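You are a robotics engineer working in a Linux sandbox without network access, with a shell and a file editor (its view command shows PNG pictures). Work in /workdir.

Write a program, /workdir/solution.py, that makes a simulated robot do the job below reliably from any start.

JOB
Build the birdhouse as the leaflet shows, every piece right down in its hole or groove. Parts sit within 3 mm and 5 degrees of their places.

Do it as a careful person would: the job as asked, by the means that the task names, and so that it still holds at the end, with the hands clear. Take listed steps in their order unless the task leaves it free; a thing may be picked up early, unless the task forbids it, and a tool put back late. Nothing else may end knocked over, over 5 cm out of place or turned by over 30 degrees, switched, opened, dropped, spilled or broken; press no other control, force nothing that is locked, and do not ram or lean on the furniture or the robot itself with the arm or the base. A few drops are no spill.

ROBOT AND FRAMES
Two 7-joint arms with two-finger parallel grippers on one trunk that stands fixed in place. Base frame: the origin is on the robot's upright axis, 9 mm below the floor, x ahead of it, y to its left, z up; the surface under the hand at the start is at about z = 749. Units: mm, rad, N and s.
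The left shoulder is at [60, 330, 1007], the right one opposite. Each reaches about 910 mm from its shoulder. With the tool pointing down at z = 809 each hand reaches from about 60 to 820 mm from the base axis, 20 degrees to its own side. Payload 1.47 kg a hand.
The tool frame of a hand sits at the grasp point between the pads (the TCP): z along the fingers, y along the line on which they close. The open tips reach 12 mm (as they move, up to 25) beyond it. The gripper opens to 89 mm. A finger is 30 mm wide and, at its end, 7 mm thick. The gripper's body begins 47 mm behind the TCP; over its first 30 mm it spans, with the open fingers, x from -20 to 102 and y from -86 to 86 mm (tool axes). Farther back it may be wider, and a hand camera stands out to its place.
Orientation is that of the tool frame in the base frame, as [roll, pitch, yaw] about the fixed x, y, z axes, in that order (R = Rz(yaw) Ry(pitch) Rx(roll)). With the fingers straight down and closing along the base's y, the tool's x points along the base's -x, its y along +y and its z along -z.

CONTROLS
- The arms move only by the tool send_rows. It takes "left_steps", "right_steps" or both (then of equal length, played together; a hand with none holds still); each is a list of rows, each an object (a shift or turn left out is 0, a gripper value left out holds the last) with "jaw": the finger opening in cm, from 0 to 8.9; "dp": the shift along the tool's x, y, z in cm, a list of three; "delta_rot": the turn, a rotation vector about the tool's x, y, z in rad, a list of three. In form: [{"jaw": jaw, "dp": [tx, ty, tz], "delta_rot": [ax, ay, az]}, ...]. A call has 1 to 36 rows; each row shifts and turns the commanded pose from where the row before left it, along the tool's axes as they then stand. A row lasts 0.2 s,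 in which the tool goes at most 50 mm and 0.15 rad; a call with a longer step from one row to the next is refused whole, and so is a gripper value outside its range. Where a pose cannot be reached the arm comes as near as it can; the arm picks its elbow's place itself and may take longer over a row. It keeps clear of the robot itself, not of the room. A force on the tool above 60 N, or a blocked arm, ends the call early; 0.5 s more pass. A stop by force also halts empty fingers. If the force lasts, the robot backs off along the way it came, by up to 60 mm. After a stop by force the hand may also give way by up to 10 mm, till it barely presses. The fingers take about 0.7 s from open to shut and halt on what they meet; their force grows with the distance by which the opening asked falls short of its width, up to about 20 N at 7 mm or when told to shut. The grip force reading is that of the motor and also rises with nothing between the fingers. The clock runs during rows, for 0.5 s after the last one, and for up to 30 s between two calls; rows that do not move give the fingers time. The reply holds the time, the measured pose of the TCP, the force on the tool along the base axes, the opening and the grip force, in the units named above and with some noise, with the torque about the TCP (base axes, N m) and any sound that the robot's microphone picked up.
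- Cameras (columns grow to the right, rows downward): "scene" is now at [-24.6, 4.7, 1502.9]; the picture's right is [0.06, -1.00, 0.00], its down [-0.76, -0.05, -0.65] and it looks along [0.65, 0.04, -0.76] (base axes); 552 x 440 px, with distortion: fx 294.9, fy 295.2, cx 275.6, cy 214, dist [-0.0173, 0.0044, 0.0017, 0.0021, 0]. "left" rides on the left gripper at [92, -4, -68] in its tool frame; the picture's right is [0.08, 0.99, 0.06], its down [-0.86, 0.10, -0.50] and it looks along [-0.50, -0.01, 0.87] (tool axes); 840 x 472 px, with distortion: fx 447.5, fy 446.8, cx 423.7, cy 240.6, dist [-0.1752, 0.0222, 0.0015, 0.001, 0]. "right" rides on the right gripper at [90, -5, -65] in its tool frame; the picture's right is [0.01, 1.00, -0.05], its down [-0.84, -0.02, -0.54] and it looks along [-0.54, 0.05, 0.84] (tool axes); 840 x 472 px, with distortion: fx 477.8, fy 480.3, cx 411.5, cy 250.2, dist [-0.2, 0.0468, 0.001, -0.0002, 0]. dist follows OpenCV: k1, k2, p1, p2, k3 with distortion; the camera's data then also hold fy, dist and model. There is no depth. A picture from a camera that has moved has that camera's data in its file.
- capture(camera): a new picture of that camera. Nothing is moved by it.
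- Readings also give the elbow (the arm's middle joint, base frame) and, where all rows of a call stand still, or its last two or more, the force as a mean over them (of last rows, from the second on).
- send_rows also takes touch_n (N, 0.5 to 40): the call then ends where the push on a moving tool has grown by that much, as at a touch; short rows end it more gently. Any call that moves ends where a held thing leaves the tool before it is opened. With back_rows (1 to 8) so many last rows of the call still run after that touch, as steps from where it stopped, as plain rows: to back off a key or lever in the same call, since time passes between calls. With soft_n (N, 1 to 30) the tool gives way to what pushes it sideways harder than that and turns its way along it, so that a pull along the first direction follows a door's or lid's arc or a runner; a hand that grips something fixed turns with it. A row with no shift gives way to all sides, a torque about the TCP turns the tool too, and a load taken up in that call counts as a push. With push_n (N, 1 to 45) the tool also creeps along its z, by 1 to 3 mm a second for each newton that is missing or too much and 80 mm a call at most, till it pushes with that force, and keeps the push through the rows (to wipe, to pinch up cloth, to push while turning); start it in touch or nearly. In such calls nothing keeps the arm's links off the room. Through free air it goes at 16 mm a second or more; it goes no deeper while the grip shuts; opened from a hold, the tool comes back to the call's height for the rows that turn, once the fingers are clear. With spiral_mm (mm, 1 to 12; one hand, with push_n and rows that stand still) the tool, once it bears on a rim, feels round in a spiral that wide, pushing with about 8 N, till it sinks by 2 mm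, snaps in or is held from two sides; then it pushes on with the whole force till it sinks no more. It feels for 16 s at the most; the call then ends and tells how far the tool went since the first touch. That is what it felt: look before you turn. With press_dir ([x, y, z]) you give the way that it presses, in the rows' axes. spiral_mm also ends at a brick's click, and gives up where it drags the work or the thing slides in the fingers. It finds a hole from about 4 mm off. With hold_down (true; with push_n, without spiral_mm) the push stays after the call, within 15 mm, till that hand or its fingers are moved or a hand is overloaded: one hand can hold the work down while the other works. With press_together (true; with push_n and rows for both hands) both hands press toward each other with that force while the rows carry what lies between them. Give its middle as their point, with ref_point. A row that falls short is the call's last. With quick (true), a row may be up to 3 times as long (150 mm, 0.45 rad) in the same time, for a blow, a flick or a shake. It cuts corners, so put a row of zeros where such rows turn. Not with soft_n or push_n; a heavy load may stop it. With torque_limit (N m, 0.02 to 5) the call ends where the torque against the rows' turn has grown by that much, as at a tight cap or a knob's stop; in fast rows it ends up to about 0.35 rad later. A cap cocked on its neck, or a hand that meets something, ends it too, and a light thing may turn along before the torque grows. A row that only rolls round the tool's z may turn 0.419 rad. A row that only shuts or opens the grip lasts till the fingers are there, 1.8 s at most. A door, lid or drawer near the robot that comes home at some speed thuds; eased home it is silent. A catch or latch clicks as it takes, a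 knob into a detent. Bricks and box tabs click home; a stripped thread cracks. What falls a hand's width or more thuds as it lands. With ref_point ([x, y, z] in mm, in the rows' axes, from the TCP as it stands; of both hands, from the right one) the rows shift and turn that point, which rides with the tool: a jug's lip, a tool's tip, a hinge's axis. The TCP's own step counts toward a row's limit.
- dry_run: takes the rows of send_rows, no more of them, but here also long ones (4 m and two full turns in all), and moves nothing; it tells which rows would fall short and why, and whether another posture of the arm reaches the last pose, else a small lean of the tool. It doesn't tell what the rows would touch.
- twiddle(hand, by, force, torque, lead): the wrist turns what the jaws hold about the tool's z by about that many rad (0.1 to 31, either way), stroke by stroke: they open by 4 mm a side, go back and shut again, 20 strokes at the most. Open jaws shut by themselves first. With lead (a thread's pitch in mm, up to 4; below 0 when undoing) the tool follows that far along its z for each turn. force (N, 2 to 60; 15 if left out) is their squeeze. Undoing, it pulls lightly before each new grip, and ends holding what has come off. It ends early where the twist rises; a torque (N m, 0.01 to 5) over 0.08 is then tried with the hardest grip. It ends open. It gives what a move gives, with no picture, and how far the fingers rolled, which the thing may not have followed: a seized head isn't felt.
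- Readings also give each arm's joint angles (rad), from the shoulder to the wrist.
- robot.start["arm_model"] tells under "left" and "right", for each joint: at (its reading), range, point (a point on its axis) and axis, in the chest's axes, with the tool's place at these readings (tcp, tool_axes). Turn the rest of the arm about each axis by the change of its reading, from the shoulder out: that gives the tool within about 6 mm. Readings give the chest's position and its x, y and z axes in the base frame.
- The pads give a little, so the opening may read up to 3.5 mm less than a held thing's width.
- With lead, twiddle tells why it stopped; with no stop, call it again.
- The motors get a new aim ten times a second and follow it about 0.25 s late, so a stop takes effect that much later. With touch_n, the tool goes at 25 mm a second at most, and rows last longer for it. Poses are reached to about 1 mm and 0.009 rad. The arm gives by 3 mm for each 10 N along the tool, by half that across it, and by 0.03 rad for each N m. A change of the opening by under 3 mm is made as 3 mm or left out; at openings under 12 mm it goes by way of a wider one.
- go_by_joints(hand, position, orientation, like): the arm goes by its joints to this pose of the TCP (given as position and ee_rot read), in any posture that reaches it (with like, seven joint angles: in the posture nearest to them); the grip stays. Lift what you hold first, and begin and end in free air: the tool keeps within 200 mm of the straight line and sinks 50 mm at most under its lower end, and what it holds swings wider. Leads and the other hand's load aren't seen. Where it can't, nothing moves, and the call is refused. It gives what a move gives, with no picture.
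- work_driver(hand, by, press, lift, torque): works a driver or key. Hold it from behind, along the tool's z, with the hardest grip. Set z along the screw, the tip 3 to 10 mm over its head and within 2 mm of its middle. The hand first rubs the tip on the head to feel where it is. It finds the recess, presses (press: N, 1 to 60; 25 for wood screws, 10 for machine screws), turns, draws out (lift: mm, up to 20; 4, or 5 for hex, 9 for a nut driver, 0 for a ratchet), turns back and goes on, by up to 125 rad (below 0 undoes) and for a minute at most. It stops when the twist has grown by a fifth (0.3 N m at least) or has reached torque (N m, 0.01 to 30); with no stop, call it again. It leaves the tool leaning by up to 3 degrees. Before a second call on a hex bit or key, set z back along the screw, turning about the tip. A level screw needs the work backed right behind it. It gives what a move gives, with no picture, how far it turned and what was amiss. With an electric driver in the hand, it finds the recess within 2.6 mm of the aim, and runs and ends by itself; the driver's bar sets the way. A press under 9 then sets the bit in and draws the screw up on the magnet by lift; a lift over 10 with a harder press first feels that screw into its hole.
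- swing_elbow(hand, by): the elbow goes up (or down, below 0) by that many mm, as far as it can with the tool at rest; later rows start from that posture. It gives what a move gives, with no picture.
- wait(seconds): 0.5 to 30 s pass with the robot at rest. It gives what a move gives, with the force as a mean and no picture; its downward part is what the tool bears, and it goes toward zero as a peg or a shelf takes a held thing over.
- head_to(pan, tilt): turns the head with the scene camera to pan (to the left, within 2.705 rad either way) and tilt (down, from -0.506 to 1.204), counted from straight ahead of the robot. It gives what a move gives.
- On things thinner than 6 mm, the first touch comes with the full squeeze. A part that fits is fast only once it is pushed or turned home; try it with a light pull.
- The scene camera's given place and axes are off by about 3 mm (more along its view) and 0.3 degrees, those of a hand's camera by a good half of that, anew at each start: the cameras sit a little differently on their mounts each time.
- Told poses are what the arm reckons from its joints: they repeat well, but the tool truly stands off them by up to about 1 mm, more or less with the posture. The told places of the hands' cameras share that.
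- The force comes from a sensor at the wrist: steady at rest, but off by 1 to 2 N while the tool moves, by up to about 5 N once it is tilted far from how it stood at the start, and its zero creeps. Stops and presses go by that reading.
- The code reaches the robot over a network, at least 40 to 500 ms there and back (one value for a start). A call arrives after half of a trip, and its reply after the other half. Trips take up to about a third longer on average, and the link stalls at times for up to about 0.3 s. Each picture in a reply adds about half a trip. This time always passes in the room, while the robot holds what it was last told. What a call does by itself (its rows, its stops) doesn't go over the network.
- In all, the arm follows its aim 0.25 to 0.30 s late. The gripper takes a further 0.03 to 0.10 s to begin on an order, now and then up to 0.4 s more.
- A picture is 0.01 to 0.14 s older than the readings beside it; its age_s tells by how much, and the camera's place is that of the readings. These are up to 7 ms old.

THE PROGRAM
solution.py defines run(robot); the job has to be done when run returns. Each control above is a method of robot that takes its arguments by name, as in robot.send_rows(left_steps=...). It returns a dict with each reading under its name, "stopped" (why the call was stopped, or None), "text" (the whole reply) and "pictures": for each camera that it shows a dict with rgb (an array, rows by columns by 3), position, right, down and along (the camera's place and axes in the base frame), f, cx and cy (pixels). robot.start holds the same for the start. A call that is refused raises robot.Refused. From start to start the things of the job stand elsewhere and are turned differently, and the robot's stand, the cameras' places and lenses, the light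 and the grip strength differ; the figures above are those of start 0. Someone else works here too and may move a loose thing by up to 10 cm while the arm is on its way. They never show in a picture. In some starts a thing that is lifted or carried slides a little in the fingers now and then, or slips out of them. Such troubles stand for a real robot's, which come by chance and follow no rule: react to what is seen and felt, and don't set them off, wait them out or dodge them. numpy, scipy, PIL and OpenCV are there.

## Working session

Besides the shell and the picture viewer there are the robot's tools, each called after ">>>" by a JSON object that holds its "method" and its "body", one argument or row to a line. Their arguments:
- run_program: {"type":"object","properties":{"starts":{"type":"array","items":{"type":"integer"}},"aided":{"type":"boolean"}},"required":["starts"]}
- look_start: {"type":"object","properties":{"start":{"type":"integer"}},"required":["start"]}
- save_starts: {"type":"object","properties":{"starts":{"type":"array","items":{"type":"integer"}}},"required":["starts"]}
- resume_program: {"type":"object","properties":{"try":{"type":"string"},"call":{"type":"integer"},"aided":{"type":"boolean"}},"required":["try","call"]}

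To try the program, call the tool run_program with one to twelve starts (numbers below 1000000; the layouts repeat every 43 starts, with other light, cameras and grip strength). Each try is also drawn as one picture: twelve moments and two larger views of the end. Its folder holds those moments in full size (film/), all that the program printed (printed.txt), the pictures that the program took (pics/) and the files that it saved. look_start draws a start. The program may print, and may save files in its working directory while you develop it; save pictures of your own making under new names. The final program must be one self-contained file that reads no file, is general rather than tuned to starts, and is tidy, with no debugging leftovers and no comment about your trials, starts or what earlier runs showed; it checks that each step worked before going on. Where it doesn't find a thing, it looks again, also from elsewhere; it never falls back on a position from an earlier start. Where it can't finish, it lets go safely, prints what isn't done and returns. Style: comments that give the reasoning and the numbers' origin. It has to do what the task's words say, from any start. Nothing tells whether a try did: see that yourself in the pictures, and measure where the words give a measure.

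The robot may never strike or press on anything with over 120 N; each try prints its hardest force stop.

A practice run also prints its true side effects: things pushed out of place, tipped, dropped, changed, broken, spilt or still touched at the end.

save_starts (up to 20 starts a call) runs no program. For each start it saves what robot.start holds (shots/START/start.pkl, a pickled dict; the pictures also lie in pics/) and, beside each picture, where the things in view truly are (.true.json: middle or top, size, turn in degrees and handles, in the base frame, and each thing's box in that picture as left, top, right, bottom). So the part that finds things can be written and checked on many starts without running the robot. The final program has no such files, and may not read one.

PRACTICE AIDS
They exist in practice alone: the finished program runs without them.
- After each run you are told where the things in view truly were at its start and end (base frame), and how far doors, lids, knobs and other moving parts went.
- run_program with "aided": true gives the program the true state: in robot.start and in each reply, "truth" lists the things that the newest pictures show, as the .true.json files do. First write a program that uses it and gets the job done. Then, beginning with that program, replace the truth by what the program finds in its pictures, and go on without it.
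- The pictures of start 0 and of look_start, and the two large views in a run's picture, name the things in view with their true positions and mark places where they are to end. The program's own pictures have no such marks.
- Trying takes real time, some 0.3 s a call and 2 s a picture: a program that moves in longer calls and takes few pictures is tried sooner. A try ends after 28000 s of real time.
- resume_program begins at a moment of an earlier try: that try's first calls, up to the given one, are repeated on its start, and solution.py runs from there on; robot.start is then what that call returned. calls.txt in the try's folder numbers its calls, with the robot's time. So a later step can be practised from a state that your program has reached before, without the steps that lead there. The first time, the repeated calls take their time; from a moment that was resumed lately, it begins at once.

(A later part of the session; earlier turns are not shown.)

```bash
cd /workdir/dev; cat src/30_views.py src/40_search.py
```

```text
# ----------------------------------------------------------------------------------------------
# Pictures, and the fit of shapes to their edges
# ----------------------------------------------------------------------------------------------

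FINEST = 0.4  # mm: the edges are rounded by about this, so finer pixels are taken together


def hidden(eye, points, things, owner=None):
    """Which points can't be seen from eye. Things other than the owner count 0.6 mm larger."""
    out = np.zeros(len(points), bool)
    rays = unit(points - eye)
    for thing in things:
        to = thing.middle - eye
        near = ~out & (to @ to - np.maximum(rays @ to, 0) ** 2 < (thing.radius + 1) ** 2)
        if near.any():
            grow = -0.1 if thing is owner else 1.5 if thing.kind == "hand" else 0.6
            entries = thing.shape.entries(thing.local(eye), thing.local(points[near]), grow)
            out[near] = entries.min(1) < 1
    return out


class View:
    """A picture, undistorted; T is the camera's pose (x right, y down, z along the view)."""

    def __init__(self, picture, camera, correction, tool=None, hands=()):
        self.camera, self.tool, self.hands = camera, tool, list(hands)
        axes = np.array([picture["right"], picture["down"], picture["along"]]).T
        self.told = pose(picture["position"], Rotation.from_matrix(axes).as_matrix())
        self.T = self.told @ correction
        self.f = float(picture["f"])
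        height, width = picture["rgb"].shape[:2]
        lens = np.array([[self.f, 0, picture["cx"]], [0, picture.get("fy", self.f), picture["cy"]],
                         [0, 0, 1]])
        self.size = np.array([int(1.2 * width), int(1.12 * height)])  # room for the barrel
        self.centre = np.round(self.size / 2) + lens[:2, 2] % 1
        ideal = np.array([[self.f, 0, self.centre[0]], [0, self.f, self.centre[1]], [0, 0, 1]])
        u, v = cv2.initUndistortRectifyMap(lens, np.array(picture.get("dist", np.zeros(5)), float),
                                           None, ideal, tuple(self.size), cv2.CV_32FC1)
        self.valid = (u > 2) & (v > 2) & (u < width - 3) & (v < height - 3)
        self.rgb = cv2.remap(cv2.GaussianBlur(picture["rgb"].astype(np.float32), (0, 0), 0.6),
                             u, v, cv2.INTER_CUBIC, borderMode=cv2.BORDER_REPLICATE)
        self.misfits = None  # see paint_misfits

    @property
    def eye(self):
        return self.T[:3, 3]

    def project(self, points):
        c = (points - self.eye) @ self.T[:3, :3]
        depth = np.maximum(c[..., 2], 1.0)
        return self.f * c[..., :2] / depth[..., None] + self.centre, depth

    def shows(self, pixels):
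        u, v = np.moveaxis(np.clip(np.round(pixels), 0, self.size - 1).astype(int), -1, 0)
        return self.valid[v, u] & (pixels > 2).all(-1) & (pixels < self.size - 3).all(-1)

    def sample(self, pixels):
        flat = pixels.reshape(len(pixels), -1, 2).astype(np.float32)
        out = cv2.remap(self.rgb, flat, None, cv2.INTER_LINEAR, borderMode=cv2.BORDER_REPLICATE)
        return out.reshape(pixels.shape[:-1] + (3,))


def visible_edges(thing, view, others, spacing):
    """Samples of the edges in sight, spacing pixels apart: place, direction, outward, weight."""
    p, d, n1, n2 = thing.shape.edge_samples()
    to_eye = thing.local(view.eye) - p
    far = norm(to_eye)
    c1, c2, lengthwise = ((v * to_eye).sum(1) / far for v in (n1, n2, d))
    bend = (n1 * n2).sum(1)
    outline = c1 * c2 < 0
    # A crease is fainter than an outline, merges with it on a face seen edge-on, and doesn't
    # exist between the facets of a round thing.
    crease = np.select([bend > 0.9999, bend < 0.9], [1.0, 0.5], 0.0)
    weight = np.where(outline, 1.0, crease * np.clip(np.minimum(c1, c2) / 0.15 - 0.5, 0, 1))
    pixel = np.maximum(far / view.f, FINEST)
    share = Shape.EDGE_STEP * np.sqrt(np.maximum(1 - lengthwise ** 2, 0)) / pixel / spacing
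    keep = np.flatnonzero((weight > 0) & (np.arange(len(p)) * 0.618034 % 1 < share))
    keep = keep[view.shows(view.project(thing.world(p[keep]))[0])]
    screens = [thing] + [o for o in others if o is not thing] + view.hands
    keep = keep[~hidden(view.eye, thing.world(p[keep]), screens, thing)]
    R = thing.T[:3, :3]
    return thing.world(p[keep]), d[keep] @ R.T, unit(n1 + n2)[keep] @ R.T, weight[keep]


class Edges:
    """For each visible edge sample of a thing, the picture's edges within reach pixels of it."""

    CANDIDATES = 6

    def __init__(self, thing, view, others, reach, spacing):
        self.thing, self.view = thing, view
        self.points, along, self.outward, self.weight = visible_edges(thing, view, others, spacing)
        if not len(self.points):
            return
        self.pixels, depth = view.project(self.points)
        tangent = unit(view.project(self.points + 0.1 * along)[0] - self.pixels)
        normal = tangent[:, ::-1] * (1, -1)
        coarse = np.maximum(FINEST * view.f / depth, 1)[:, None]
        # Pixels along the normal for each mm that the point moves in the base frame.
        inward = -((self.pixels - view.centre) * normal).sum(1)
        self.gain = np.c_[view.f * normal, inward] / depth[:, None] / coarse @ view.T[:3, :3].T

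        across = np.arange(-reach - 2, reach + 3)
        normal, tangent = ((coarse * v)[:, None, None] for v in (normal, tangent))
        strip = view.sample(self.pixels[:, None, None] + across[:, None] * normal
                            + np.array([-1.5, 0, 1.5])[:, None, None] * tangent)
        profile = strip.mean(1)
        slope = norm(profile[:, 2:] - profile[:, :-2]) / 2
        sideways = norm(strip[:, 2, 2:-2] - strip[:, 0, 2:-2]) / 3
        before, here, after = slope[:, :-2], slope[:, 1:-1], slope[:, 2:]
        contrast = here / (norm(profile[:, 2:-2]) + 60)
        # Grain gives a contrast of about 0.01 a pixel, true edges 0.03 to 0.3.
        strength = contrast ** 2 / (contrast ** 2 + 0.035 ** 2)
        strength *= (here > before) & (here >= after) & (here > 1.7 * sideways)
        peak = across[2:-2] + 0.5 * (before - after) / np.minimum(before + after - 2 * here, -1e-6)
        best = np.argsort(-strength, axis=1)[:, :self.CANDIDATES]
        self.strength = np.take_along_axis(strength, best, 1)
        self.offset = np.where(self.strength > 0, np.take_along_axis(peak, best, 1), 0)

    def support(self):
        """From 0 to 1 for each sample: how well a picture edge lies right on it."""
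        return (self.strength * np.exp(-0.5 * (self.offset / 1.1) ** 2)).max(1)


def measure_edges(things, views, others, reach, spacing):
    found = (Edges(t, v, others, reach, spacing) for t in things for v in views)
    return [e for e in found if len(e.points)]


def edge_support(things, views, others):
    """The share of the things' visible edges that the pictures bear out, and their amount."""
    edges = measure_edges(things, views, list(things) + list(others), 3, 3)
    total = sum(e.weight.sum() for e in edges)
    return sum(e.weight @ e.support() for e in edges) / max(total, 1.0), total


class Freedom:
    """A correction shared by things or views, each in a frame of its own.

    spread gives the expected size of its shift (3), its turn (3) and, if there is a seventh
    value, its change of scale. The correction is kept in units of the spread."""

    def __init__(self, members, frames, spread):
        frames = frames if isinstance(frames, list) else [frames] * len(members)
        self.frames = dict(zip(members, frames))
        self.spread = np.r_[spread, np.zeros(7 - len(spread))]
        self.used = np.flatnonzero(self.spread)
        self.value = np.zeros(len(self.used))

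    def jacobian(self, edges):
        for member, sign in ((edges.thing, 1), (edges.view, -1)):
            if member in self.frames:
                A = self.frames[member]
                arm = edges.points - A[:3, 3]
                J = np.c_[edges.gain @ A[:3, :3], np.cross(arm, edges.gain) @ A[:3, :3],
                          (arm * edges.gain).sum(1)]
                return sign * (J * self.spread)[:, self.used]
        return np.zeros((len(edges.points), len(self.used)))

    def move(self, step):
        self.value += step
        d = np.zeros(7)
        d[self.used] = step * self.spread[self.used]
        for member, A in self.frames.items():
            local = inv(A) @ member.T
            if d[6]:
                local[:3, 3] *= 1 + d[6]
                member.scale *= 1 + d[6]
            member.T = A @ pose(d[:3], rot(d[3:6])) @ local
            self.frames[member] = A @ pose(d[:3])


class Rounding:
    """The freedom of a thing to look a little slimmer in a view, lest it be taken to be farther."""

    used, value = [0], np.zeros(1)

    def __init__(self, thing, view):
        self.thing, self.view = thing, view

    def jacobian(self, edges):
        own = edges.thing is self.thing and edges.view is self.view
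        return own * FINEST * (edges.gain * edges.outward).sum(1, keepdims=True)

    def move(self, step):
        """The shape itself stays as it is."""
        self.last = step * FINEST


def on_table(things, shift, turn, rise=0.0, tilt=0.0, growth=0.0):
    """The freedom of things that stand together, about the foot of the first."""
    return Freedom(things, pose(things[0].T[:3, 3]), (shift, shift, rise, tilt, tilt, turn, growth))


def arm_errors(views):
    """The told poses are off by up to 1 mm, differently in each posture of the arm."""
    return [Freedom([v], v.tool, (0.5, 0.5, 0.5, 0.001, 0.001, 0.001)) for v in views
            if v.tool is not None]


def mount_errors(views):
    """How each camera may sit off its told place: the scene camera by 3 mm and 0.3 degrees."""
    freedoms = []
    for camera in sorted({v.camera for v in views}):
        own = [v for v in views if v.camera == camera]
        spread = np.array([3, 3, 4, 0.006, 0.006, 0.006]) * (1 if camera == "scene" else 0.55)
        freedoms.append(Freedom(own, [v.T for v in own], spread))
    return freedoms


def settle_mounts(views):
    """Give all views of a camera their mean correction, and return it for each camera."""
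    mounts = {}
    for camera in {v.camera for v in views}:
        own = [inv(v.told) @ v.T for v in views if v.camera == camera]
        mounts[camera] = pose(np.mean(own, 0)[:3, 3], rot(np.mean([rotvec(T) for T in own], 0)))
    for view in views:
        view.T = view.told @ mounts[view.camera]
    return mounts


def solve_edges(edges, freedoms, reach, guesses):
    """The corrections that best lay the samples on picture edges, from several first guesses.

    Each sample is drawn softly to its candidates, within a width that shrinks to a pixel."""
    J = np.vstack([np.hstack([f.jacobian(e) for f in freedoms]) for e in edges])
    offset, strength, weight = (np.concatenate([getattr(e, name) for e in edges])
                                for name in ("offset", "strength", "weight"))
    weight = 0.5 * weight  # neighbouring samples share their errors
    so_far = np.concatenate([f.value for f in freedoms])
    steps = np.random.default_rng(0).normal(size=(guesses, len(so_far)))
    moved = np.sqrt(((steps @ J.T) ** 2).mean(1))
    steps *= np.minimum(1, 0.6 * reach / np.maximum(moved, 1e-6))[:, None]
    steps[:3] = 0
    first_width = np.r_[reach / 3, reach / 2, 1.0, np.full(guesses, reach / 6)][:guesses]
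    for progress in np.minimum(np.linspace(0, 1.3, 13), 1):
        width = (np.maximum(first_width, 1.0) ** (1 - progress) * 0.9 ** progress)[:, None]
        miss = offset - (steps @ J.T)[..., None]
        pull = strength * np.exp(-0.5 * (miss / width[..., None]) ** 2)
        total = pull.sum(2)
        trust = weight / (total + 0.2) / width
        H = np.swapaxes((trust * total)[..., None] * J, 1, 2) @ J + np.eye(len(so_far))
        g = (trust * (pull * miss).sum(2)) @ J - so_far - steps
        steps = steps + np.linalg.solve(H, g[..., None])[..., 0]
    merit = np.log(pull.max(2) + 0.2) @ weight - 0.5 * ((so_far + steps) ** 2).sum(1)
    return steps[np.argmax(merit)]


def fit(things, views, others, freedoms, reach, guesses=16):
    """Move things and views, within their freedoms, till the edges agree (reach in pixels)."""
    others = list(things) + [o for o in others if o not in things]
    rounds = [(reach, 7, guesses)] * (reach > 5) + [(5, 4, 1), (3, 3, 1)]
    for reach, spacing, guesses in rounds:
        edges = measure_edges(things, views, others, reach, spacing)
        if not edges:
            return
        step = solve_edges(edges, freedoms, reach, guesses)
        for freedom in freedoms:
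            freedom.move(step[:len(freedom.used)])
            step = step[len(freedom.used):]


# ----------------------------------------------------------------------------------------------
# Searching by colour, for poses near enough that the edges can take over
# ----------------------------------------------------------------------------------------------

# A pixel's tint is (log R/G, log G/B, log G). Taken against the tint of the table top in the same
# camera, it hardly depends on light and colour cast. For each paint, from TABLE to DARK, as
# sampled on the kit: the mean (3), the deviations (3) and the correlations (3).
PAINTS = np.array([
    (0.00, 0.00, -0.01, 0.018, 0.037, 0.19, 0.17, -0.32, -0.67),
    (0.50, 0.36, 1.06, 0.090, 0.134, 0.22, 0.13, -0.02, -0.05),
    (0.33, 0.26, 1.57, 0.059, 0.103, 0.31, 0.01, -0.04, -0.53),
    (0.18, 0.01, 1.59, 0.044, 0.075, 0.29, 0.36, -0.51, -0.55),
    (0.19, 0.09, 1.65, 0.051, 0.077, 0.25, 0.18, -0.43, -0.46),
    (0.54, -0.13, 1.28, 0.070, 0.100, 0.23, -0.34, -0.35, -0.44),
    (-0.02, 0.05, 1.46, 0.046, 0.058, 0.22, 0.27, -0.44, -0.43),
    (-0.02, -0.30, 1.13, 0.053, 0.100, 0.28, 0.46, 0.06, -0.25),
    (0.25, 0.54, 1.75, 0.070, 0.162, 0.25, 0.65, -0.51, -0.35),
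    (0.61, 0.18, 0.91, 0.116, 0.152, 0.33, -0.14, -0.30, -0.21),
    (0.58, 0.30, 0.27, 0.180, 0.220, 0.65, 0.33, -0.70, -0.20)])
CAST_SHARE = (0.8, 0.5, 0.7)  # so much of a change in the table's tint shows on the other paints
GREEN, GREEN_SPREAD = np.array([-0.09, 0.34, 4.85]), np.array([0.06, 0.07, 0.3])


def tints(rgb):
    return np.log(np.maximum(rgb, 0) + 8) @ np.array([[1, 0, 0], [-1, 1, 1], [0, -1, 0]], "f")


def table_tint(views, points):
    """The commonest tint about the table's green, at points that mostly lie on the table."""
    pixels = [v.project(points)[0] for v in views]
    seen = tints(np.vstack([v.sample(p)[v.shows(p)] for v, p in zip(views, pixels)]))
    tint = GREEN
    for width in np.linspace(2, 0.5, 12):
        weight = np.exp(-0.5 * norm((seen - tint) / GREEN_SPREAD / width) ** 2) + 1e-12
        tint = weight @ seen / weight.sum()
    return tint


def paint_misfits(view, table):
    """At every second pixel, how ill each paint fits: -2 log of a Student's t with 6 degrees."""
    seen = tints(view.rgb[::2, ::2])
    layers = []
    for paint, row in enumerate(PAINTS):
        a, b, c = row[6:]
        spread = np.outer(row[3:6], row[3:6]) * [[1, a, b], [a, 1, c], [b, c, 1]]
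        off = seen - row[:3] - table * (1 if paint == TABLE else np.array(CAST_SHARE))
        squares = (off @ np.linalg.inv(spread) * off).sum(2)
        layers.append(9 * np.log1p(squares / 6) + np.log(np.linalg.det(spread)))
    return np.stack(layers, 2).astype(np.float32)


class Evidence:
    """What a view shows that the known things don't explain, for each paint: 1 where a pixel has
    that paint, 0 where it has some other new one, and -1 where it looks as expected."""

    def __init__(self, view, known):
        self.view = view
        misfits = view.misfits
        v, u = 2 * np.indices(misfits.shape[:2])
        rays = np.dstack([(np.dstack([u, v]) - view.centre) / view.f, np.ones(u.shape)])
        rays = unit(rays) @ view.T[:3, :3].T
        self.range = np.where(view.valid[::2, ::2], 2000.0, 0.0)  # to the first known surface
        expected = np.full(u.shape, TABLE)
        for thing in list(known) + view.hands:
            to = thing.middle - view.eye
            near = to @ to - np.maximum(rays @ to, 0) ** 2 < thing.radius ** 2
            entries = 2000 * thing.shape.entries(
                thing.local(view.eye), thing.local(view.eye + 2000 * rays[near]), 0.7)
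            paints = np.array([p.colour for p in thing.shape.prisms])[entries.argmin(1)]
            expected[near] = np.where(entries.min(1) < self.range[near], paints, expected[near])
            self.range[near] = np.minimum(entries.min(1), self.range[near])
        better = (np.take_along_axis(misfits, expected[..., None], 2) - misfits) / 3
        most = better.max(2, keepdims=True)
        self.maps = (np.clip(np.minimum(better, 1.5 + 0.6 * (better - most)), -1, 1)
                     + np.clip(2 * most - 1, -1, 1)) / 2

    def at(self, points, paints):
        """The evidence at these points, and whether they could be seen."""
        pixels = np.round(self.view.project(points)[0] / 2)
        u, v = np.moveaxis(np.clip(pixels, 0, (self.view.size - 1) // 2).astype(int), -1, 0)
        seen = ((u == pixels[..., 0]) & (v == pixels[..., 1])
                & (norm(points - self.view.eye) < self.range[v, u] + 5))
        return seen * self.maps[v, u, paints], seen


def mean_evidence(evidence, points, paint):
    values, seen = zip(*(e.at(points, paint) for e in evidence))
    return np.sum(values, 0) / (np.sum(seen, 0) + 0.5)


def plane_grid(low, high, z, step):
    x, y = np.mgrid[low[0]:high[0]:step, low[1]:high[1]:step]
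    return np.dstack([x, y, np.full(x.shape, z)])


class Template:
    """Samples of the surface of things that stand together, in the frame of the first.

    With a halo, samples of the table round its foot count against a pose where they are covered."""

    def __init__(self, things, halo):
        rows, first = [], things[0]
        if halo:
            points, normals, _, _ = Shape([box(*2.15 * first.shape.high[:2], 0, 1000)]).surface_samples(80)
            area = 100 * first.shape.surface_samples(400)[3] / len(points)
            rows.append((first.scale * points * (1, 1, 0), unit(normals + 0.3 * Z),
                         np.full(len(points), first.shape.paint), np.full(len(points), -area)))
        for thing in things:
            count = 400 if thing is first else 60
            points, normals, paints, area = thing.shape.surface_samples(count)
            T = inv(first.T) @ thing.T
            rows.append((apply(T, thing.scale * points), normals @ T[:3, :3].T, paints,
                         np.full(len(points), area)))
        self.points, self.normals, self.paints, self.areas = map(np.concatenate, zip(*rows))
        self.middle, self.radius = first.scale * first.shape.middle, first.radius

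    def scores(self, R, p, evidence):
        """The mean evidence on the surface in sight, at each orientation and middle."""
        points = (self.points - self.middle) @ np.swapaxes(R, 1, 2) + p[:, None]
        normals = self.normals @ np.swapaxes(R, 1, 2)
        total, amount = 0, 0.2 * self.areas.sum()  # a glimpse proves less than a full view
        for e in evidence:
            facing = self.areas * np.maximum((normals * unit(e.view.eye - points)).sum(2), 0)
            values, seen = e.at(points, self.paints)
            total, amount = total + (facing * values).sum(1), amount + np.abs(facing * seen).sum(1)
        return total / amount

    def climb(self, R, p, evidence, free):
        """Better a pose by random steps that shrink: (score, pose). Unless free, it stays level."""
        random = np.random.default_rng(0)
        spread = np.r_[0.15 * self.radius * np.array([1, 1, free]), 0.3 * np.array([free, free, 1])]
        for size in np.geomspace(1, 0.1, 16 if free else 9):
            steps = size * spread * random.normal(size=(24, 6))
            steps[0] = 0
            turned, moved = Rotation.from_rotvec(steps[:, 3:]).as_matrix() @ R, p + steps[:, :3]
            scores = self.scores(turned, moved, evidence)
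            R, p = turned[scores.argmax()], moved[scores.argmax()]
        return scores.max(), pose(p - R @ self.middle, R)


def likely_spots(evidence, grid, allowed, paint, size, count):
    """The count points of the grid round which the paint is densest, size apart."""
    step = norm(grid[1, 0] - grid[0, 0])
    density = np.maximum(mean_evidence(evidence, grid, paint), 0) * allowed
    density = cv2.GaussianBlur(density.astype(np.float32), (0, 0), 0.35 * size / step)
    spots = []
    while len(spots) < count and density.max() > 0.02:
        spots.append(grid.reshape(-1, 3)[density.argmax()])
        density[norm(grid - spots[-1]) < size] = 0
    return spots


def rough_poses(first, template, rests, spots, evidence, free, count):
    """The best distinct poses of a thing, from each way to rest at each spot."""
    starts = []
    for spot, rest in itertools.product(spots, rests):
        turns = first.shape.turns if tilt_of(rest) < 0.1 else 1
        yaws = np.arange(0, 2 * np.pi / turns - 0.01, np.pi / 6)
        R = np.array([rot(yaw * Z) @ rest[:3, :3] for yaw in yaws])
        p = np.r_[spot[:2], spot[2] if free else apply(rest, template.middle)[2]]
        scores = template.scores(R, np.tile(p, (len(R), 1)), evidence)
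        starts += [(scores[i], R[i], p) for i in np.argsort(-scores)[:4]]
    starts.sort(key=lambda start: -start[0])
    climbed = [template.climb(R, p, evidence, free) for _, R, p in starts[:4 * count]]
    best = []
    for score, T in sorted(climbed, key=lambda result: -result[0]):
        if all(apart(first.at(T), other) > 0.3 * first.radius for _, other in best):
            best.append((score, T))
    return best[:count]


def likenesses(thing, T):
    """The poses in which the thing looks as it does at T."""
    turns = thing.shape.turns
    return [T @ level(0, 0, 0, 2 * np.pi * k / turns) for k in range(turns)]


def apart(thing, T):
    """How far the thing's farthest corner is from its place at the pose T or at one like it."""
    return min(norm(thing.at(like).corners - thing.corners).max() for like in likenesses(thing, T))
```

```bash
cd /workdir/dev; cat src/50_scene.py
```

```text
# ----------------------------------------------------------------------------------------------
# What stands where
# ----------------------------------------------------------------------------------------------

TABLE_GUESS = 745  # the height of the top as told, good to about 15 mm; it is then measured
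SURE = 0.42  # of a thing's edges, a right pose has 0.55 to 0.9 borne out, a wrong one under 0.3
LIKELY = 0.33  # enough for a thing that is looked for only where it is expected


class Trouble(Exception):
    """A step didn't work, and may be tried again."""


class Lost(Trouble):
    """A thing has to be looked for again."""

    def __init__(self, thing, why):
        super().__init__(f"the {thing.kind} {why}")
        self.thing = thing


class Stuck(Exception):
    """The job can't be finished."""


def carried(things, T):
    """Copies of things that stand together, with the first at T."""
    return [t.at(T @ inv(things[0].T) @ t.T) for t in things]


def adopt(things, copies):
    for thing, copy in zip(things, copies):
        thing.T, thing.scale = copy.T, copy.scale


class Scene:
    def __init__(self):
        self.z, self.scale = TABLE_GUESS, 1.0
        self.table = None
        self.tints = {}  # of the table top, for each camera
        self.things = []
        self.base = {}  # for a piece, the rack or floor that it stands in

    def all(self, kind):
        return [t for t in self.things if t.kind == kind]

    def one(self, kind):
        return self.all(kind)[0]

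    def group(self, thing):
        """The things that move as one with this thing, the lowest first."""
        base = self.base.get(thing, thing)
        return [base] + [t for t in self.things if self.base.get(t) is base]

    def besides(self, things):
        return [t for t in self.things if t not in things]

    def with_things(self, things):
        other = Scene()
        vars(other).update(vars(self), things=things)
        return other

    def free_seats(self, piece):
        """The places for the piece in its rack that no other piece takes up: (rack, pose)."""
        if piece.kind not in RACKS:
            return []
        name, depth, places = RACKS[piece.kind]
        rack = self.one(name)
        seats = [rack.seat(*at, RACK_TOP - depth) for at in places]
        return [(rack, T) for T in seats
                if all(piece.at(T).gap(t, 2) > 1 for t in self.besides([piece, rack]))]

    def grid(self, z, step):
        return plane_grid(self.table.corners.min(0), self.table.corners.max(0), z, step)

    def inland(self, points):
        """How far the points are inside the table's outline, seen from above."""
        return (self.table.shape.high - np.abs(self.table.local(points)))[..., :2].min(-1)

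    def overhang(self, thing):
        """How far a thing juts out over the table's far or side edges, where walls may stand."""
        normals, offsets = self.table.shape.normals[:4], self.table.shape.offsets[:4]
        away = normals @ self.table.local(np.zeros(3)) < offsets
        return (self.table.local(thing.corners) @ normals.T - offsets)[:, away].max()

    def clearance(self, bodies, things, enough):
        least = min(enough, *(body.corners[:, 2].min() - self.z for body in bodies))
        for body, thing in itertools.product(bodies, things):
            least = body.gap(thing, least)
        return least

    def rests(self, thing):
        return [pose(self.scale * T[:3, 3] + self.z * Z, T[:3, :3]) for T in thing.shape.rests()]

    def evidence(self, views, known):
        for view in views:
            if view.misfits is None:
                view.misfits = paint_misfits(view, self.tints[view.camera])
        return [Evidence(view, known) for view in views]

    def find_table(self, views):
        middle = plane_grid((350, -400), (750, 400), self.z, 8)
        for camera in {v.camera for v in views}:
            self.tints[camera] = table_tint([v for v in views if v.camera == camera], middle)
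        grid = plane_grid((100, -1000), (1300, 1000), self.z, 8)
        green = mean_evidence(self.evidence(views, []), grid, TABLE) < -0.2
        green = cv2.morphologyEx(green.astype(np.uint8), cv2.MORPH_OPEN, np.ones((3, 3)))
        count, labels, stats, _ = cv2.connectedComponentsWithStats(green)
        if count < 2:
            raise Trouble("the table isn't in sight")
        top = grid[labels == 1 + stats[1:, cv2.CC_STAT_AREA].argmax()]
        centre, size, degrees = cv2.minAreaRect(top[:, :2].astype(np.float32))
        self.table = Thing("table", level(*centre, 0, np.radians(degrees)), 1.0,
                           Shape([box(*size, 0, self.z)]))

    def search(self, things, views, near=None, free=False, seats=(), surveying=False):
        """Look for things that stand together: (support of their edges, copies as found).

        They are sought on the table (within near, a place and a distance) and at the seats; if
        free, in any attitude up to the house's height."""
        first, known = things[0], self.besides(things)
        evidence = self.evidence(views, known)
        big = first.shape.radius > 90
        rests = self.rests(first)[:1 if big and not free else None]
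        points, normals, paints, _ = first.shape.surface_samples(400)
        paint = first.shape.paint
        heights = set()
        for rest in rests:
            upper = (paints == paint) & (normals @ rest[2, :3] > -0.5)
            heights.add(10 * round(apply(rest, first.scale * points[upper])[:, 2].mean() / 10))
        spots = []
        for z in self.z + np.arange(10, 160, 25) if free else sorted(heights):
            grid = self.grid(z, 8 if big else 4)
            allowed = self.inland(grid) > 0.35 * first.radius
            if near is not None:
                allowed &= norm((grid - near[0])[..., :2]) < near[1]
            spots += likely_spots(evidence, grid, allowed, paint, 0.8 * first.radius, 5)
        template = Template(things, big and not free)
        rough = rough_poses(first, template, rests, spots, evidence, free, 3)
        poses = [T for score, T in rough if score > 0.6 * rough[0][0]] + list(seats)
        if first.kind in ("floor", "roof", "post rack"):  # by colour, their sides look much alike
            turns = 2 if first.kind == "post rack" else 4
            poses = [T @ level(0, 0, 0, 2 * np.pi * k / turns) for T in poses
                     for k in range(turns // first.shape.turns)]
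        best = (-np.inf, 0.0, things)
        for T in poses:
            copies = carried(things, T)
            share = self.try_pose(copies, views, known, free, surveying)
            colour = template.scores(copies[0].T[None, :3, :3], copies[0].middle[None], evidence)[0]
            if colour > 0.1 and share + colour > best[0]:
                best = (share + colour, share, copies)
        return best[1:]

    def try_pose(self, things, views, known, free, surveying):
        """Fit things from a rough pose, and tell how well the pictures bear them out."""
        first = things[0]
        unknown = not self.things or first.kind == "leaflet"  # its scale isn't measured yet
        tilt = 0.2 if free else 0.1 if tilt_of(first.T) > 0.5 else 0.0
        rise = 8 if free or not self.things else 1
        turn = min(0.3, 15 / first.radius)
        freedoms = [Freedom(things, pose(first.middle if tilt else first.T[:3, 3]),
                            (8, 8, rise, tilt, tilt, turn, 0.06 * unknown))]
        as_told = [v.T for v in views]
        if surveying and first.radius > 60:
            freedoms += mount_errors(views)
        for reach in (24, 10) if unknown else (12,):
            fit(things, views, known, freedoms, reach, 8)
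        share, amount = edge_support(things, views, known)
        for view, T in zip(views, as_told):
            view.T = T
        return share * amount / (amount + 5)

    def kit(self, kind):
        """A new thing, with the pieces that come in it."""
        base = Thing(kind, pose(), self.scale)
        stock = {"post rack": ["post", "fence"], "wall rack": ["plain wall"]}.get(kind, [])
        return [base] + [Thing(name, base.seat(*at, RACK_TOP - RACKS[name][1]), self.scale)
                         for name in stock for at in RACKS[name][2]]

    def find_missing(self, views):
        """Look for the things not yet found, the plainest first; returns the first that fails."""
        for kind in ("roof", "post rack", "floor", "wall rack", "ceiling", "leaflet", "perch",
                     "chimney"):
            if self.all(kind):
                continue
            things = self.kit(kind)
            seats = [T for _, T in self.free_seats(things[0])]
            share, things = self.search(things, views, seats=seats, surveying=True)
            debug("found", kind, share)
            if share < SURE:
                return kind
            self.things += things
            self.base.update({t: things[0] for t in things[1:]})
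            if kind == "wall rack":
                self.tell_walls(things[1:], views)
            if kind in ("roof", "post rack", "ceiling"):
                self.calibrate(views)
        return None

    def tell_walls(self, walls, views):
        """Give the four walls the kinds whose paints fit them best, taken together."""
        misfit = {}
        for wall, kind in itertools.product(walls, set(WALLS)):
            points, normals, paints, _ = SHAPES[kind].surface_samples(400)
            points, normals = wall.world(points), normals @ wall.T[:3, :3].T
            misfit[wall, kind] = 0
            for view in views:
                pixels = view.project(points)[0]
                facing = (normals * unit(view.eye - points)).sum(1)
                seen = (view.shows(pixels) & (facing > 0.2)
                        & ~hidden(view.eye, points, self.things + view.hands, wall))
                u, v = (pixels[seen] / 2).astype(int).T
                misfit[wall, kind] += facing[seen] @ view.misfits[v, u, paints[seen]]
        kinds = min(itertools.permutations(WALLS),
                    key=lambda kinds: sum(misfit[pair] for pair in zip(walls, kinds)))
        for wall, kind in zip(walls, kinds):
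            wall.kind, wall.shape = kind, SHAPES[kind]

    def calibrate(self, views):
        """Fit the things, the table's height, the kit's scale and the cameras' mounts at once."""
        things = self.besides(self.all("leaflet"))
        feet = [pose(self.group(t)[0].T[:3, 3]) for t in things]
        freedoms = [on_table(self.group(t), 3, 0.03) for t in things if t not in self.base]
        freedoms.append(Freedom(things, feet, (0, 0, 5, 0, 0, 0, 0.02)))
        fit(things, views, self.things, freedoms + mount_errors(views) + arm_errors(views), 8, 2)
        self.z, self.scale = things[0].T[2, 3], things[0].scale

    def track(self, thing, views):
        """Follow a small move of a thing, with all that stands with it; False if it is gone."""
        group = self.group(thing)
        copies, others = carried(group, group[0].T), self.besides(group)
        if edge_support([thing], views, self.things)[1] < 20:  # too little of it is in sight
            debug("   track", thing.kind, "unseen")
            return True
        askew = tilt_of(group[0].T) > 0.05
        spread = (3, 3, 0.3, 0.01 * askew, 0.01 * askew, 4 / group[0].radius)
        fit(copies, views, others, [Freedom(copies, pose(group[0].middle), spread)], 12, 6)
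        share = min(edge_support(some, views, others + copies)[0]
                    for some in (copies, [copies[group.index(thing)]]))
        debug("   track", thing.kind, share, copies[0].middle - group[0].middle)
        if share > LIKELY:
            adopt(group, copies)
        snap("track", self, views)
        return share > LIKELY

    def refind(self, thing, views, near, goal):
        """Find a thing that was moved or that fell, perhaps into its goal; and likewise whatever
        else in the views has been moved."""
        snap("refind", self, views)
        for base in self.besides(list(self.base) + [thing] * (thing.kind in HOLDS)):
            if not self.track(base, views):
                share, copies = self.search(self.group(base), views,
                                            near if base is thing else (base.middle, 160))
                debug("   refound", base.kind, share, copies[0].middle)
                if share > SURE:
                    adopt(self.group(base), copies)
                elif thing in self.group(base):
                    return False
        if thing.kind not in HOLDS or thing in self.base and self.track(thing, views):
            return True
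        self.base.pop(thing, None)
        racked = self.free_seats(thing)
        seats = [T for _, T in racked] + [goal, thing.T]
        share, (copy,) = self.search([thing], views, near, False, seats)
        other, (askew,) = self.search([thing], views, near, True, seats)
        debug("   refound", thing.kind, share, copy.middle, tilt_of(copy.T), "free", other, askew.middle, tilt_of(askew.T))
        if other > share + 0.08:  # with more freedom, a fit is always a little better
            share, copy = other, askew
        if share > SURE:
            thing.T = copy.T
            self.base.update({thing: rack for rack, T in racked if apart(thing, T) < 8})
        snap("refind", self, views)
        return share > SURE
```

```bash
cd /workdir/dev; cat src/60_plans.py src/70_rig.py
```

```text
# ----------------------------------------------------------------------------------------------
# Planning: what the arms reach, how to hold each piece, and the way there
# ----------------------------------------------------------------------------------------------

SIDE = {"left": 1, "right": -1}
OTHER = {"left": "right", "right": "left"}
# From the arm's model: the lengths from shoulder to elbow and on to the wrist's centre, which
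# lies 247 mm behind the TCP and 76 mm off the tool's axis.
UPPER_ARM, LOWER_ARM, WRIST_BACK, WRIST_OFF = 297.7, 351.1, 247, 76
ELBOW_OFF = 0.177  # the angle by which the elbow lies off the upper arm's axis
MOST_TWIST = 2.5  # beyond this roll of the hand, the arm takes up contorted postures
CRUISE = 165  # over the table: above anything that can be moved about (posts in their rack: 145)


def shoulder(hand):
    return np.array([60, 330 * SIDE[hand], 1007])


def wrist(hand, T):
    flange = T[:3, 3] - WRIST_BACK * T[:3, 2]
    to = shoulder(hand) - flange
    return flange + WRIST_OFF * unit(to - (to @ T[:3, 2]) * T[:3, 2])


def spare_reach(hand, T):
    return UPPER_ARM + LOWER_ARM - norm(wrist(hand, T) - shoulder(hand))


def within_reach(hand, T):
    """The pose, drawn level toward the shoulder as far as it must be."""
    for _ in range(4):
        inward = unit((shoulder(hand) - T[:3, 3]) * (1, 1, 0))
        T = shifted(T, max(0, 3 - spare_reach(hand, T)) * inward)
    return T


def attitude(tilt, heading):
    """A tool that points down, its camera on the side of the heading, and is then tilted."""
    return rot(tilt) @ rot(heading * Z) @ np.diag([1.0, -1, -1])


def split_attitude(hand, T):
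    """Tilt, heading and twist. The twist is 0 with the camera turned away from the shoulder, and
    the heading is counted so that the camera never swings through the shoulder's side."""
    tilt = turn_between(-Z, T[:3, 2])
    outward = azimuth(T[:3, 3] - WRIST_BACK * T[:3, 2] - shoulder(hand))
    twist = wrap(azimuth(rot(-tilt) @ T[:3, 0]) - outward)
    return tilt, outward + twist, twist


def strain(hand, T):
    """How awkward a pose is for the arm: near 0 if easy, infinite if out of its reach."""
    spare, twist = spare_reach(hand, T), abs(split_attitude(hand, T)[2])
    if not 2 < spare < 500 or twist > MOST_TWIST:
        return np.inf
    return 2 * np.exp(-spare / 15) + np.exp((spare - 480) / 30) + 0.6 * (twist / MOST_TWIST) ** 4


def arm_bodies(hand, T, opening):
    """The hand and the forearm, with the elbow taken to stand upward."""
    centre = wrist(hand, T)
    back = shoulder(hand) - centre
    across = unit(np.cross(Z, back))
    along = rot(-corner_angle(LOWER_ARM, norm(back), UPPER_ARM) * across) @ unit(back)
    return [Thing("hand", T, shape=bulk_shape(round(opening))),
            Thing("arm", pose(centre, np.c_[np.cross(across, along), across, along]), 1, FOREARM)]


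def cheapest(options, surcharge):
    """Yield options, given as (cost, option), by cost plus surcharge, which is slow to find."""
    heap = [(cost, i, False, option) for i, (cost, option) in enumerate(options) if cost < np.inf]
    heapq.heapify(heap)
    while heap:
        cost, i, final, option = heapq.heappop(heap)
        if cost == np.inf:
            return
        if final:
            yield cost, option
        else:
            heapq.heappush(heap, (cost + surcharge(option), i, True, option))


# How each piece can be held: the bearing of the line on which the fingers close, the width there,
# a cost, the points to hold it at and how far the fingertips may reach past them, the best first.
WALL_HOLDS = [(90, 6, 0, [(x, 0, 80) for x in (0, 12, -12, 24, -24)], (20, 8))]
HOLDS = {
    "post": [(0, 24, 0, [(0, 0, z) for z in (88, 76, 100, 60)], (20, 9, 2))],
    "plain wall": WALL_HOLDS, "window wall": WALL_HOLDS, "door wall": WALL_HOLDS,
    "perch": [(0, 28, 0, [(0, 0, 50)], (17, 10, 3)), (0, 10, 3, [(0, 0, 20)], (8, 2))],
    "fence": [(90, 8, 0, [(x, 0, 38) for x in (0, 16, -16, 24, -24)], (14, 8, 3)),
              (0, 60, 0.6, [(0, y, 38) for y in (0, 6, -6, 10, -10)], (16, 8, 1, -6))],
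    "ceiling": [(0, 30, 0, [(0, 0, 23)], (10, 5))],
    "roof": [(0, 22, 0, [(0, y, 78) for y in (0, 20, -20)], (10, 5))],
    "chimney": [(0, 26, 0, [(0, 0, 43)], (17, 9, 2)), (0, 22, 3, [(0, 0, 22)], (8, 1))],
}
# Leans of the tool against the piece, about the closing line; those over 1 are for fallen pieces.
LEANS = [0] + [side * lean for lean in (0.15, 0.3, 0.5, 0.65, 0.8, 1.05, 1.3, 1.57, 1.9, 2.3)
               for side in (1, -1)]
HOVER = 16  # a piece is brought so far above where it goes in, which clears the posts' 8 mm pegs
OPEN_TO_TAKE, OPEN_TO_LEAVE = 14, 7  # the jaws' opening beyond the piece's width
SLOT_PLAY = 0.07  # rad: a wall has 1 mm of play in its 14 mm deep slot

Plan = namedtuple("Plan", "cost grip source target")
NO_PLAN = Plan(np.inf, None, None, None)


class Grip:
    """T is the tool's pose in the piece's frame. Grips of one style differ only by a shift."""

    def __init__(self, hand, T, width, style):
        self.hand, self.T, self.width, self.style = hand, T, width, style

    def at(self, T):
        return Grip(self.hand, T, self.width, self.style)

    def bodies(self, T, play):
        """The arm, with the piece at T and the jaws play wider than it."""
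        return arm_bodies(self.hand, T @ self.T, self.width + play)


@lru_cache(None)
def grips(kind, scale):
    """Each way to hold a piece by which the pads alone touch it: (cost, grip)."""
    piece, found = Thing(kind, pose(), scale), []
    for bearing, width, extra, points, pasts in HOLDS[kind]:
        width = width * scale
        for point, past, lean in itertools.product(np.array(points), pasts, LEANS):
            R = attitude(0 * Z, np.radians(bearing + 90)) @ rot(lean * Y)
            T = pose(scale * point + (past - finger_reach(width)) * R[:, 2], R)
            if Thing("hand", T, shape=bulk_shape(round(width + 4))).gap(piece, 2) > 1.2:
                cost = extra + norm(point - points[0]) / 25 + (pasts[0] - past) / 10
                found += [(cost + 1.5 * min(abs(lean), 1.05),
                           Grip(hand, T, width, (hand, width, lean))) for hand in SIDE]
    return found


def crowding(scene, bodies, things, least, enough):
    """A cost for coming near things or the room's walls; infinite nearer than least."""
    room = scene.clearance(bodies, things, enough)
    if room < least:
        return np.inf
    return 3 * (least / room - least / enough) + max(0, scene.overhang(bodies[0])) / 10


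class Stand:
    """A pose in which a piece is taken or left. It moves with its base; sink is how far the piece
    is down in its hole there, and play how much wider than it the jaws are opened."""

    def __init__(self, piece, base, T, sink, play, cost):
        self.piece, self.base, self.seat = piece, base, inv(base.T) @ T
        self.sink, self.play, self.cost = sink, play, cost
        self.top = piece.at(T).corners[:, 2].max()

    @property
    def T(self):
        return self.base.T @ self.seat


class Station:
    """A choice of stands."""

    def __init__(self, scene, stands):
        self.scene, self.stands, self.known = scene, stands, {}

    def best(self, grip):
        """The stand that suits the grip best: (cost, stand)."""
        def awkwardness(stand):
            tool = stand.T @ grip.T
            if tool[2, 2] > -0.4:
                return np.inf
            # The way must be upright till the piece is out of its hole, or the fingers over it.
            tips = apply(tool, finger_reach(grip.width) * Z)[2]
            lift = max(stand.sink + HOVER, stand.top + 3 - tips)
            return stand.cost + strain(grip.hand, shifted(tool, lift * Z))

        def closeness(stand):
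            bodies = grip.bodies(stand.T, stand.play)
            bodies.append(bodies[0].at(shifted(bodies[0].T, 15 * Z)))
            return crowding(self.scene, bodies, self.scene.besides([stand.piece]), 1.8, 25)

        if grip not in self.known:
            options = [(awkwardness(stand), stand) for stand in self.stands]
            self.known[grip] = next(cheapest(options, closeness), (np.inf, None))
        return self.known[grip]


def taking(scene, pieces, parked=None):
    """The station for taking one of the pieces from where it is, or from a stand."""
    stands = []
    for piece in pieces:
        base = piece.at(parked.T) if parked else piece
        sink = parked.sink if parked else HOLE_DEPTH * (piece in scene.base)
        ways = [(0, OPEN_TO_TAKE, 0), (0, OPEN_TO_LEAVE, 1.5)]
        if piece.kind in WALLS:  # tipped in its slot by the closing jaws, it is 25 mm nearer
            ways += [(k * SLOT_PLAY, OPEN_TO_TAKE + 200 * abs(k) * SLOT_PLAY, 2 * k * k)
                     for k in (1, -1, 1.5, -1.5)]
        spin = azimuth(base.T[2, :2]) if piece.kind == "perch" else 0  # gives a level diameter
        stands += [Stand(piece, base, T @ pose(R=rot(tip * X)), sink, play, cost)
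                   for T in likenesses(piece, base.T @ level(0, 0, 0, spin))
                   for tip, play, cost in ways]
    return Station(scene, stands)


def leaving(scene, piece, base, T, sink, cost=0.0):
    """The station for leaving the piece on a base, at the pose T or one like it."""
    return Station(scene, [Stand(piece, base, like, sink, OPEN_TO_LEAVE, cost)
                           for like in likenesses(piece, T)])


def parkings(scene, piece):
    """The stations at which the piece can be set aside: in its rack, or on the table."""
    stations = [leaving(scene, piece, rack, T, HOLE_DEPTH) for rack, T in scene.free_seats(piece)]
    if piece.kind in WALLS:  # it might fall flat, and is too wide for the jaws then
        return stations
    grid = scene.grid(scene.z + 5, 20).reshape(-1, 3)
    room = np.min([scene.inland(grid)] + [t.distance(grid) for t in scene.besides([piece])], 0)
    far = np.max([norm((grid - shoulder(hand))[:, :2]) for hand in SIDE], 0)
    costs = 30 / np.maximum(room - piece.radius, 1) + far / 500
    rests = scene.rests(piece)
    lying = min(rests, key=lambda T: piece.at(T).middle[2])
    rests = rests[:1] + [lying] * int(tilt_of(piece.T) > 0.3 and tilt_of(lying) > 1)
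    for _ in range(4):
        spot, cost = grid[costs.argmin()], costs.min()
        costs[norm(grid - spot) < 100] = np.inf
        for rest in rests * int(cost < 6):
            turns = piece.shape.turns if tilt_of(rest) < 0.1 else 1
            centred = shifted(rest, -piece.at(rest).middle * (1, 1, 0))
            stations += [leaving(scene, piece, scene.table, level(*spot[:2], 0, yaw) @ centred, 0,
                                 cost) for yaw in np.arange(0, 2 * np.pi / turns - 0.01, np.pi / 6)]
    return stations


def direct(source, target, failures):
    """The best plan from one station to another; failures counts the failed tries by style."""
    def surcharge(grip):
        first, second = sorted((target, source), key=lambda station: grip not in station.known)
        cost = first.best(grip)[0]
        return cost + second.best(grip)[0] if cost < np.inf else cost

    piece = source.stands[0].piece
    options = [(cost + 1.5 * failures[grip.style], grip)
               for cost, grip in grips(piece.kind, piece.scale)]
    for cost, grip in cheapest(options, surcharge):
        return Plan(cost, grip, source.best(grip)[1], target.best(grip)[1])
    return NO_PLAN


def detour(source, target, failures):
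    """The best plan to set a piece aside, so that another grip or the other hand can go on."""
    piece = source.stands[0].piece
    for _, grip in grips(piece.kind, piece.scale):  # known beforehand, these rule most grips out
        source.best(grip), target.best(grip)
    stations = parkings(source.scene, piece)
    upright = [station for station in stations if tilt_of(station.stands[0].T) < 0.1]

    def onward(plan):
        parked = taking(target.scene, [plan.source.piece], plan.target)
        cost = direct(parked, target, failures).cost
        if cost == np.inf and min(tilt_of(plan.source.T), tilt_of(plan.target.T)) > 1:
            cost = 10 + min(direct(parked, station, failures).cost for station in upright[::3])
        return cost

    firsts = sorted((direct(source, station, failures) for station in stations),
                    key=lambda plan: plan.cost)
    totals = (plan._replace(cost=plan.cost + onward(plan)) for plan in firsts if plan.grip)
    return min(itertools.islice((plan for plan in totals if plan.cost < np.inf), 14),
               key=lambda plan: plan.cost, default=NO_PLAN)


def route(scene, hand, start, end, bodies_at, things):
    """The way up, across and down that is as low and direct as leaves 30 mm of room.

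    Returns how much room it lacks, the poses up and across, and those down."""
    (tilt0, heading0, _), (tilt1, heading1, _) = (split_attitude(hand, T) for T in (start, end))
    a, b = start[:3, 3], end[:3, 3]
    hang = max(T[2, 3] - body.corners[:, 2].min() for T in (start, end) for body in bodies_at(T))
    room_a, room_b = (scene.clearance(bodies_at(T), things, 30) for T in (start, end))
    count = int(max(norm((b - a)[:2]) / 40,
                    (abs(heading1 - heading0) + norm(tilt1 - tilt0)) / 0.135)) + 1
    best = (np.inf,)
    for rise, bow in sorted(itertools.product((0, 30, 70, 120, 180), (0, 80, 180)), key=sum):
        z = max(a[2], b[2], scene.z + CRUISE + hang) + rise
        way = [shifted(start, h * Z) for h in np.arange(40, z - a[2], 40)]
        for u in np.linspace(0, 1, count + 1):
            p = np.r_[(a + u * (b - a))[:2], z] - bow * np.sin(np.pi * u) * X
            way.append(pose(p, attitude(tilt0 + u * (tilt1 - tilt0),
                                        heading0 + u * (heading1 - heading0))))
        aloft = len(way)
        way += [shifted(end, h * Z) for h in np.arange(0, z - b[2] - 0.1, 40)[::-1]]
        way = [within_reach(hand, T) for T in way]
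        lack = 0
        for T in way:  # near its ends the way can't have more room than they have
            wanted = min(30, 0.6 * room_a + 0.1 * norm((T[:3, 3] - a)[:2]),
                         0.6 * room_b + 0.1 * norm((T[:3, 3] - b)[:2]))
            lack = max(lack, wanted - scene.clearance(bodies_at(T), things, wanted))
            if lack >= best[0]:
                break
        else:
            best = (lack, way[:aloft], way[aloft:])
        if lack < 0.5:
            break
    return best


def vantages(scene, hand, now, lens, point, things, liking):
    """Tool poses from which the hand's camera (lens, in the tool frame) sees a point, the best
    first. liking gives a cost for each pose of the camera; the pose now is also considered."""
    tools = [now] if unit(apply(inv(now @ lens), point))[2] > 0.96 else []
    for bearing, steep, far, roll in itertools.product(
            np.arange(20) * np.pi / 10, (0.5, 0.7, 0.95, 1.25), (290, 350, 420, 500), range(4)):
        R = rot(bearing * Z) @ rot((np.pi / 2 + steep) * Y) @ rot(roll * np.pi / 2 * Z)
        tools.append(pose(point - far * R[:, 2], R) @ inv(lens))
    options = []
    for T in tools:
        if T[2, 2] < -0.5 and spare_reach(hand, T) > 25:
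            far = norm((T @ lens)[:3, 3] - point)
            effort = norm(T[:3, 3] - now[:3, 3]) / 800 + 0.3 * (T is not now)
            options.append((strain(hand, T) + 2 * (1 + T[2, 2]) + far / 150 + effort, T))

    def surcharge(T):
        bodies = arm_bodies(hand, T, 89)
        if min(body.corners[:, 2].min() for body in bodies) < scene.z + CRUISE - 10:
            return np.inf
        arms = [t for t in things if t.kind in ("hand", "arm")]
        cost = crowding(scene, bodies, arms, 45, 90)
        if cost < np.inf:
            cost += crowding(scene, bodies, [t for t in things if t not in arms], 25, 40)
        return cost + liking(T @ lens) if cost < np.inf else cost

    return cheapest(options, surcharge)


# ----------------------------------------------------------------------------------------------
# The robot's controls
# ----------------------------------------------------------------------------------------------


def rows_through(start, poses, step, turn=0.14):
    """Rows that lead from start through the poses, none longer than step (mm) or turn."""
    rows = []
    for T in poses:
        D = inv(start) @ T
        count = int(max(norm(D[:3, 3]) / step, norm(rotvec(D)) / turn)) + 1
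        each = rotvec(D) / count
        rows += [{"dp": (rot(-k * each) @ D[:3, 3] / count / 10).tolist(),
                  "delta_rot": each.tolist()} for k in range(count)]
        start = T
    return rows


class Rig:
    def __init__(self, robot):
        self.robot, self.reading = robot, robot.start
        self.mounts = {camera: pose() for camera in ("scene", *SIDE)}  # corrections, once measured
        self.lenses = {}  # each hand's camera in its tool frame

    def tool(self, hand):
        return pose(self.reading[hand + "_position"],
                    Rotation.from_euler("xyz", self.reading[hand + "_ee_rot"]).as_matrix())

    def opening(self, hand):
        return float(np.clip(self.reading[hand + "_opening"], 0, 89))

    def bodies(self, hand):
        return arm_bodies(hand, self.tool(hand), self.opening(hand))

    def look(self, camera):
        picture = self.robot.capture(camera=camera)["pictures"][camera]
        screens = [body for hand in SIDE if hand != camera for body in self.bodies(hand)]
        if camera == "scene":
            return View(picture, camera, self.mounts[camera], None, screens)
        tool = self.tool(camera)
        screens.append(Thing("hand", tool, shape=hand_shape(round(self.opening(camera)))))
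        view = View(picture, camera, self.mounts[camera], tool, screens)
        self.lenses[camera] = inv(tool) @ view.T
        return view

    def send(self, hand, rows, **options):
        """Play the rows, and one to settle; returns why they were stopped, or None."""
        rows = rows + [{}]
        for i in range(0, len(rows), 36):
            self.reading = self.robot.send_rows(**{hand + "_steps": rows[i:i + 36]}, **options)
            if self.reading["stopped"]:
                break
        return self.reading["stopped"]

    def move(self, hand, poses, step, **options):
        return self.send(hand, rows_through(self.tool(hand), poses, step), **options)

    def jaws(self, hand, opening):
        if abs(opening - self.opening(hand)) > 1:
            self.send(hand, [{"jaw": min(opening, 89) / 10}])

    def borne(self, hand):
        """The upward force on the tool."""
        return self.reading[hand + "_contact_force"][2]

    def feel(self, hand, force):
        """Feel for the hole with what the hand holds, and push it down once it is found."""
        down = self.tool(hand)[:3, :3].T @ -Z
        self.send(hand, [{}, {}], push_n=force, spiral_mm=6, press_dir=down.tolist())

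    def reaches(self, hand, poses):
        """Whether the arm could go through these poses."""
        rows = rows_through(self.tool(hand), poses[::-(len(poses) // 34 + 1)][::-1], 2000, 4)
        try:
            text = self.robot.dry_run(**{hand + "_steps": rows})["text"]
        except self.robot.Refused:  # too long to be tried: the planner's own model has to do
            return True
        if "fall short" in text: debug("dry", text[:400])
        return "fall short" not in text

    def go_by_joints(self, hand, T, outer):
        """Go to a pose with the elbow straight up, and the last four joints near outer."""
        to = wrist(hand, T) - shoulder(hand)
        spread = corner_angle(UPPER_ARM, norm(to), LOWER_ARM)
        pitch = np.arccos(unit(to)[2]) - spread - ELBOW_OFF
        self.reading = self.robot.go_by_joints(
            hand=hand, position=T[:3, 3].tolist(),
            orientation=Rotation.from_matrix(T[:3, :3]).as_euler("xyz").tolist(),
            like=[float(q) for q in (-SIDE[hand] * azimuth(to), pitch, 0, *outer)])

    def unwind(self, hand):
        """In rows, joints 1 and 3 wind up against each other till one is at its end: undo that."""
        joints = self.reading[hand + "_joint angles"]
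        if abs(joints[2]) > 0.35:
            with contextlib.suppress(self.robot.Refused):
                self.go_by_joints(hand, self.tool(hand), joints[3:])
            if abs(joints[2]) > 0.8 or abs(self.reading[hand + "_joint angles"][2]) > 0.2: debug("   unwound", np.array(joints), np.array(self.reading[hand + "_joint angles"]))


def in_steps(tool, now, wanted):
    """The pose of the tool that brings its load from now nearest to wanted.

    The arm moves in whole steps of 1 mm and half a degree about the base axes. A step of tilt
    shifts the load's foot by less than 1 mm, so the best mix of the two is taken."""
    step, tcp = np.radians(0.5), tool[:3, 3]
    turn = rotvec(wanted @ inv(now))
    choices = []
    for up in itertools.product((0, 1), repeat=3):
        made = (np.floor(turn / step) + up) * step
        shift = wanted[:3, 3] - tcp - rot(made) @ (now[:3, 3] - tcp)
        miss = np.r_[(shift - shift.round())[:2], (made - turn) * (45, 45, 60)]
        choices.append((norm(miss), pose(tcp + shift.round(), rot(made) @ tool[:3, :3])))
    return min(choices, key=lambda choice: choice[0])[1]


def home(hand):
    return pose((350, 320 * SIDE[hand], 1100), attitude(0 * Z, 0))
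```

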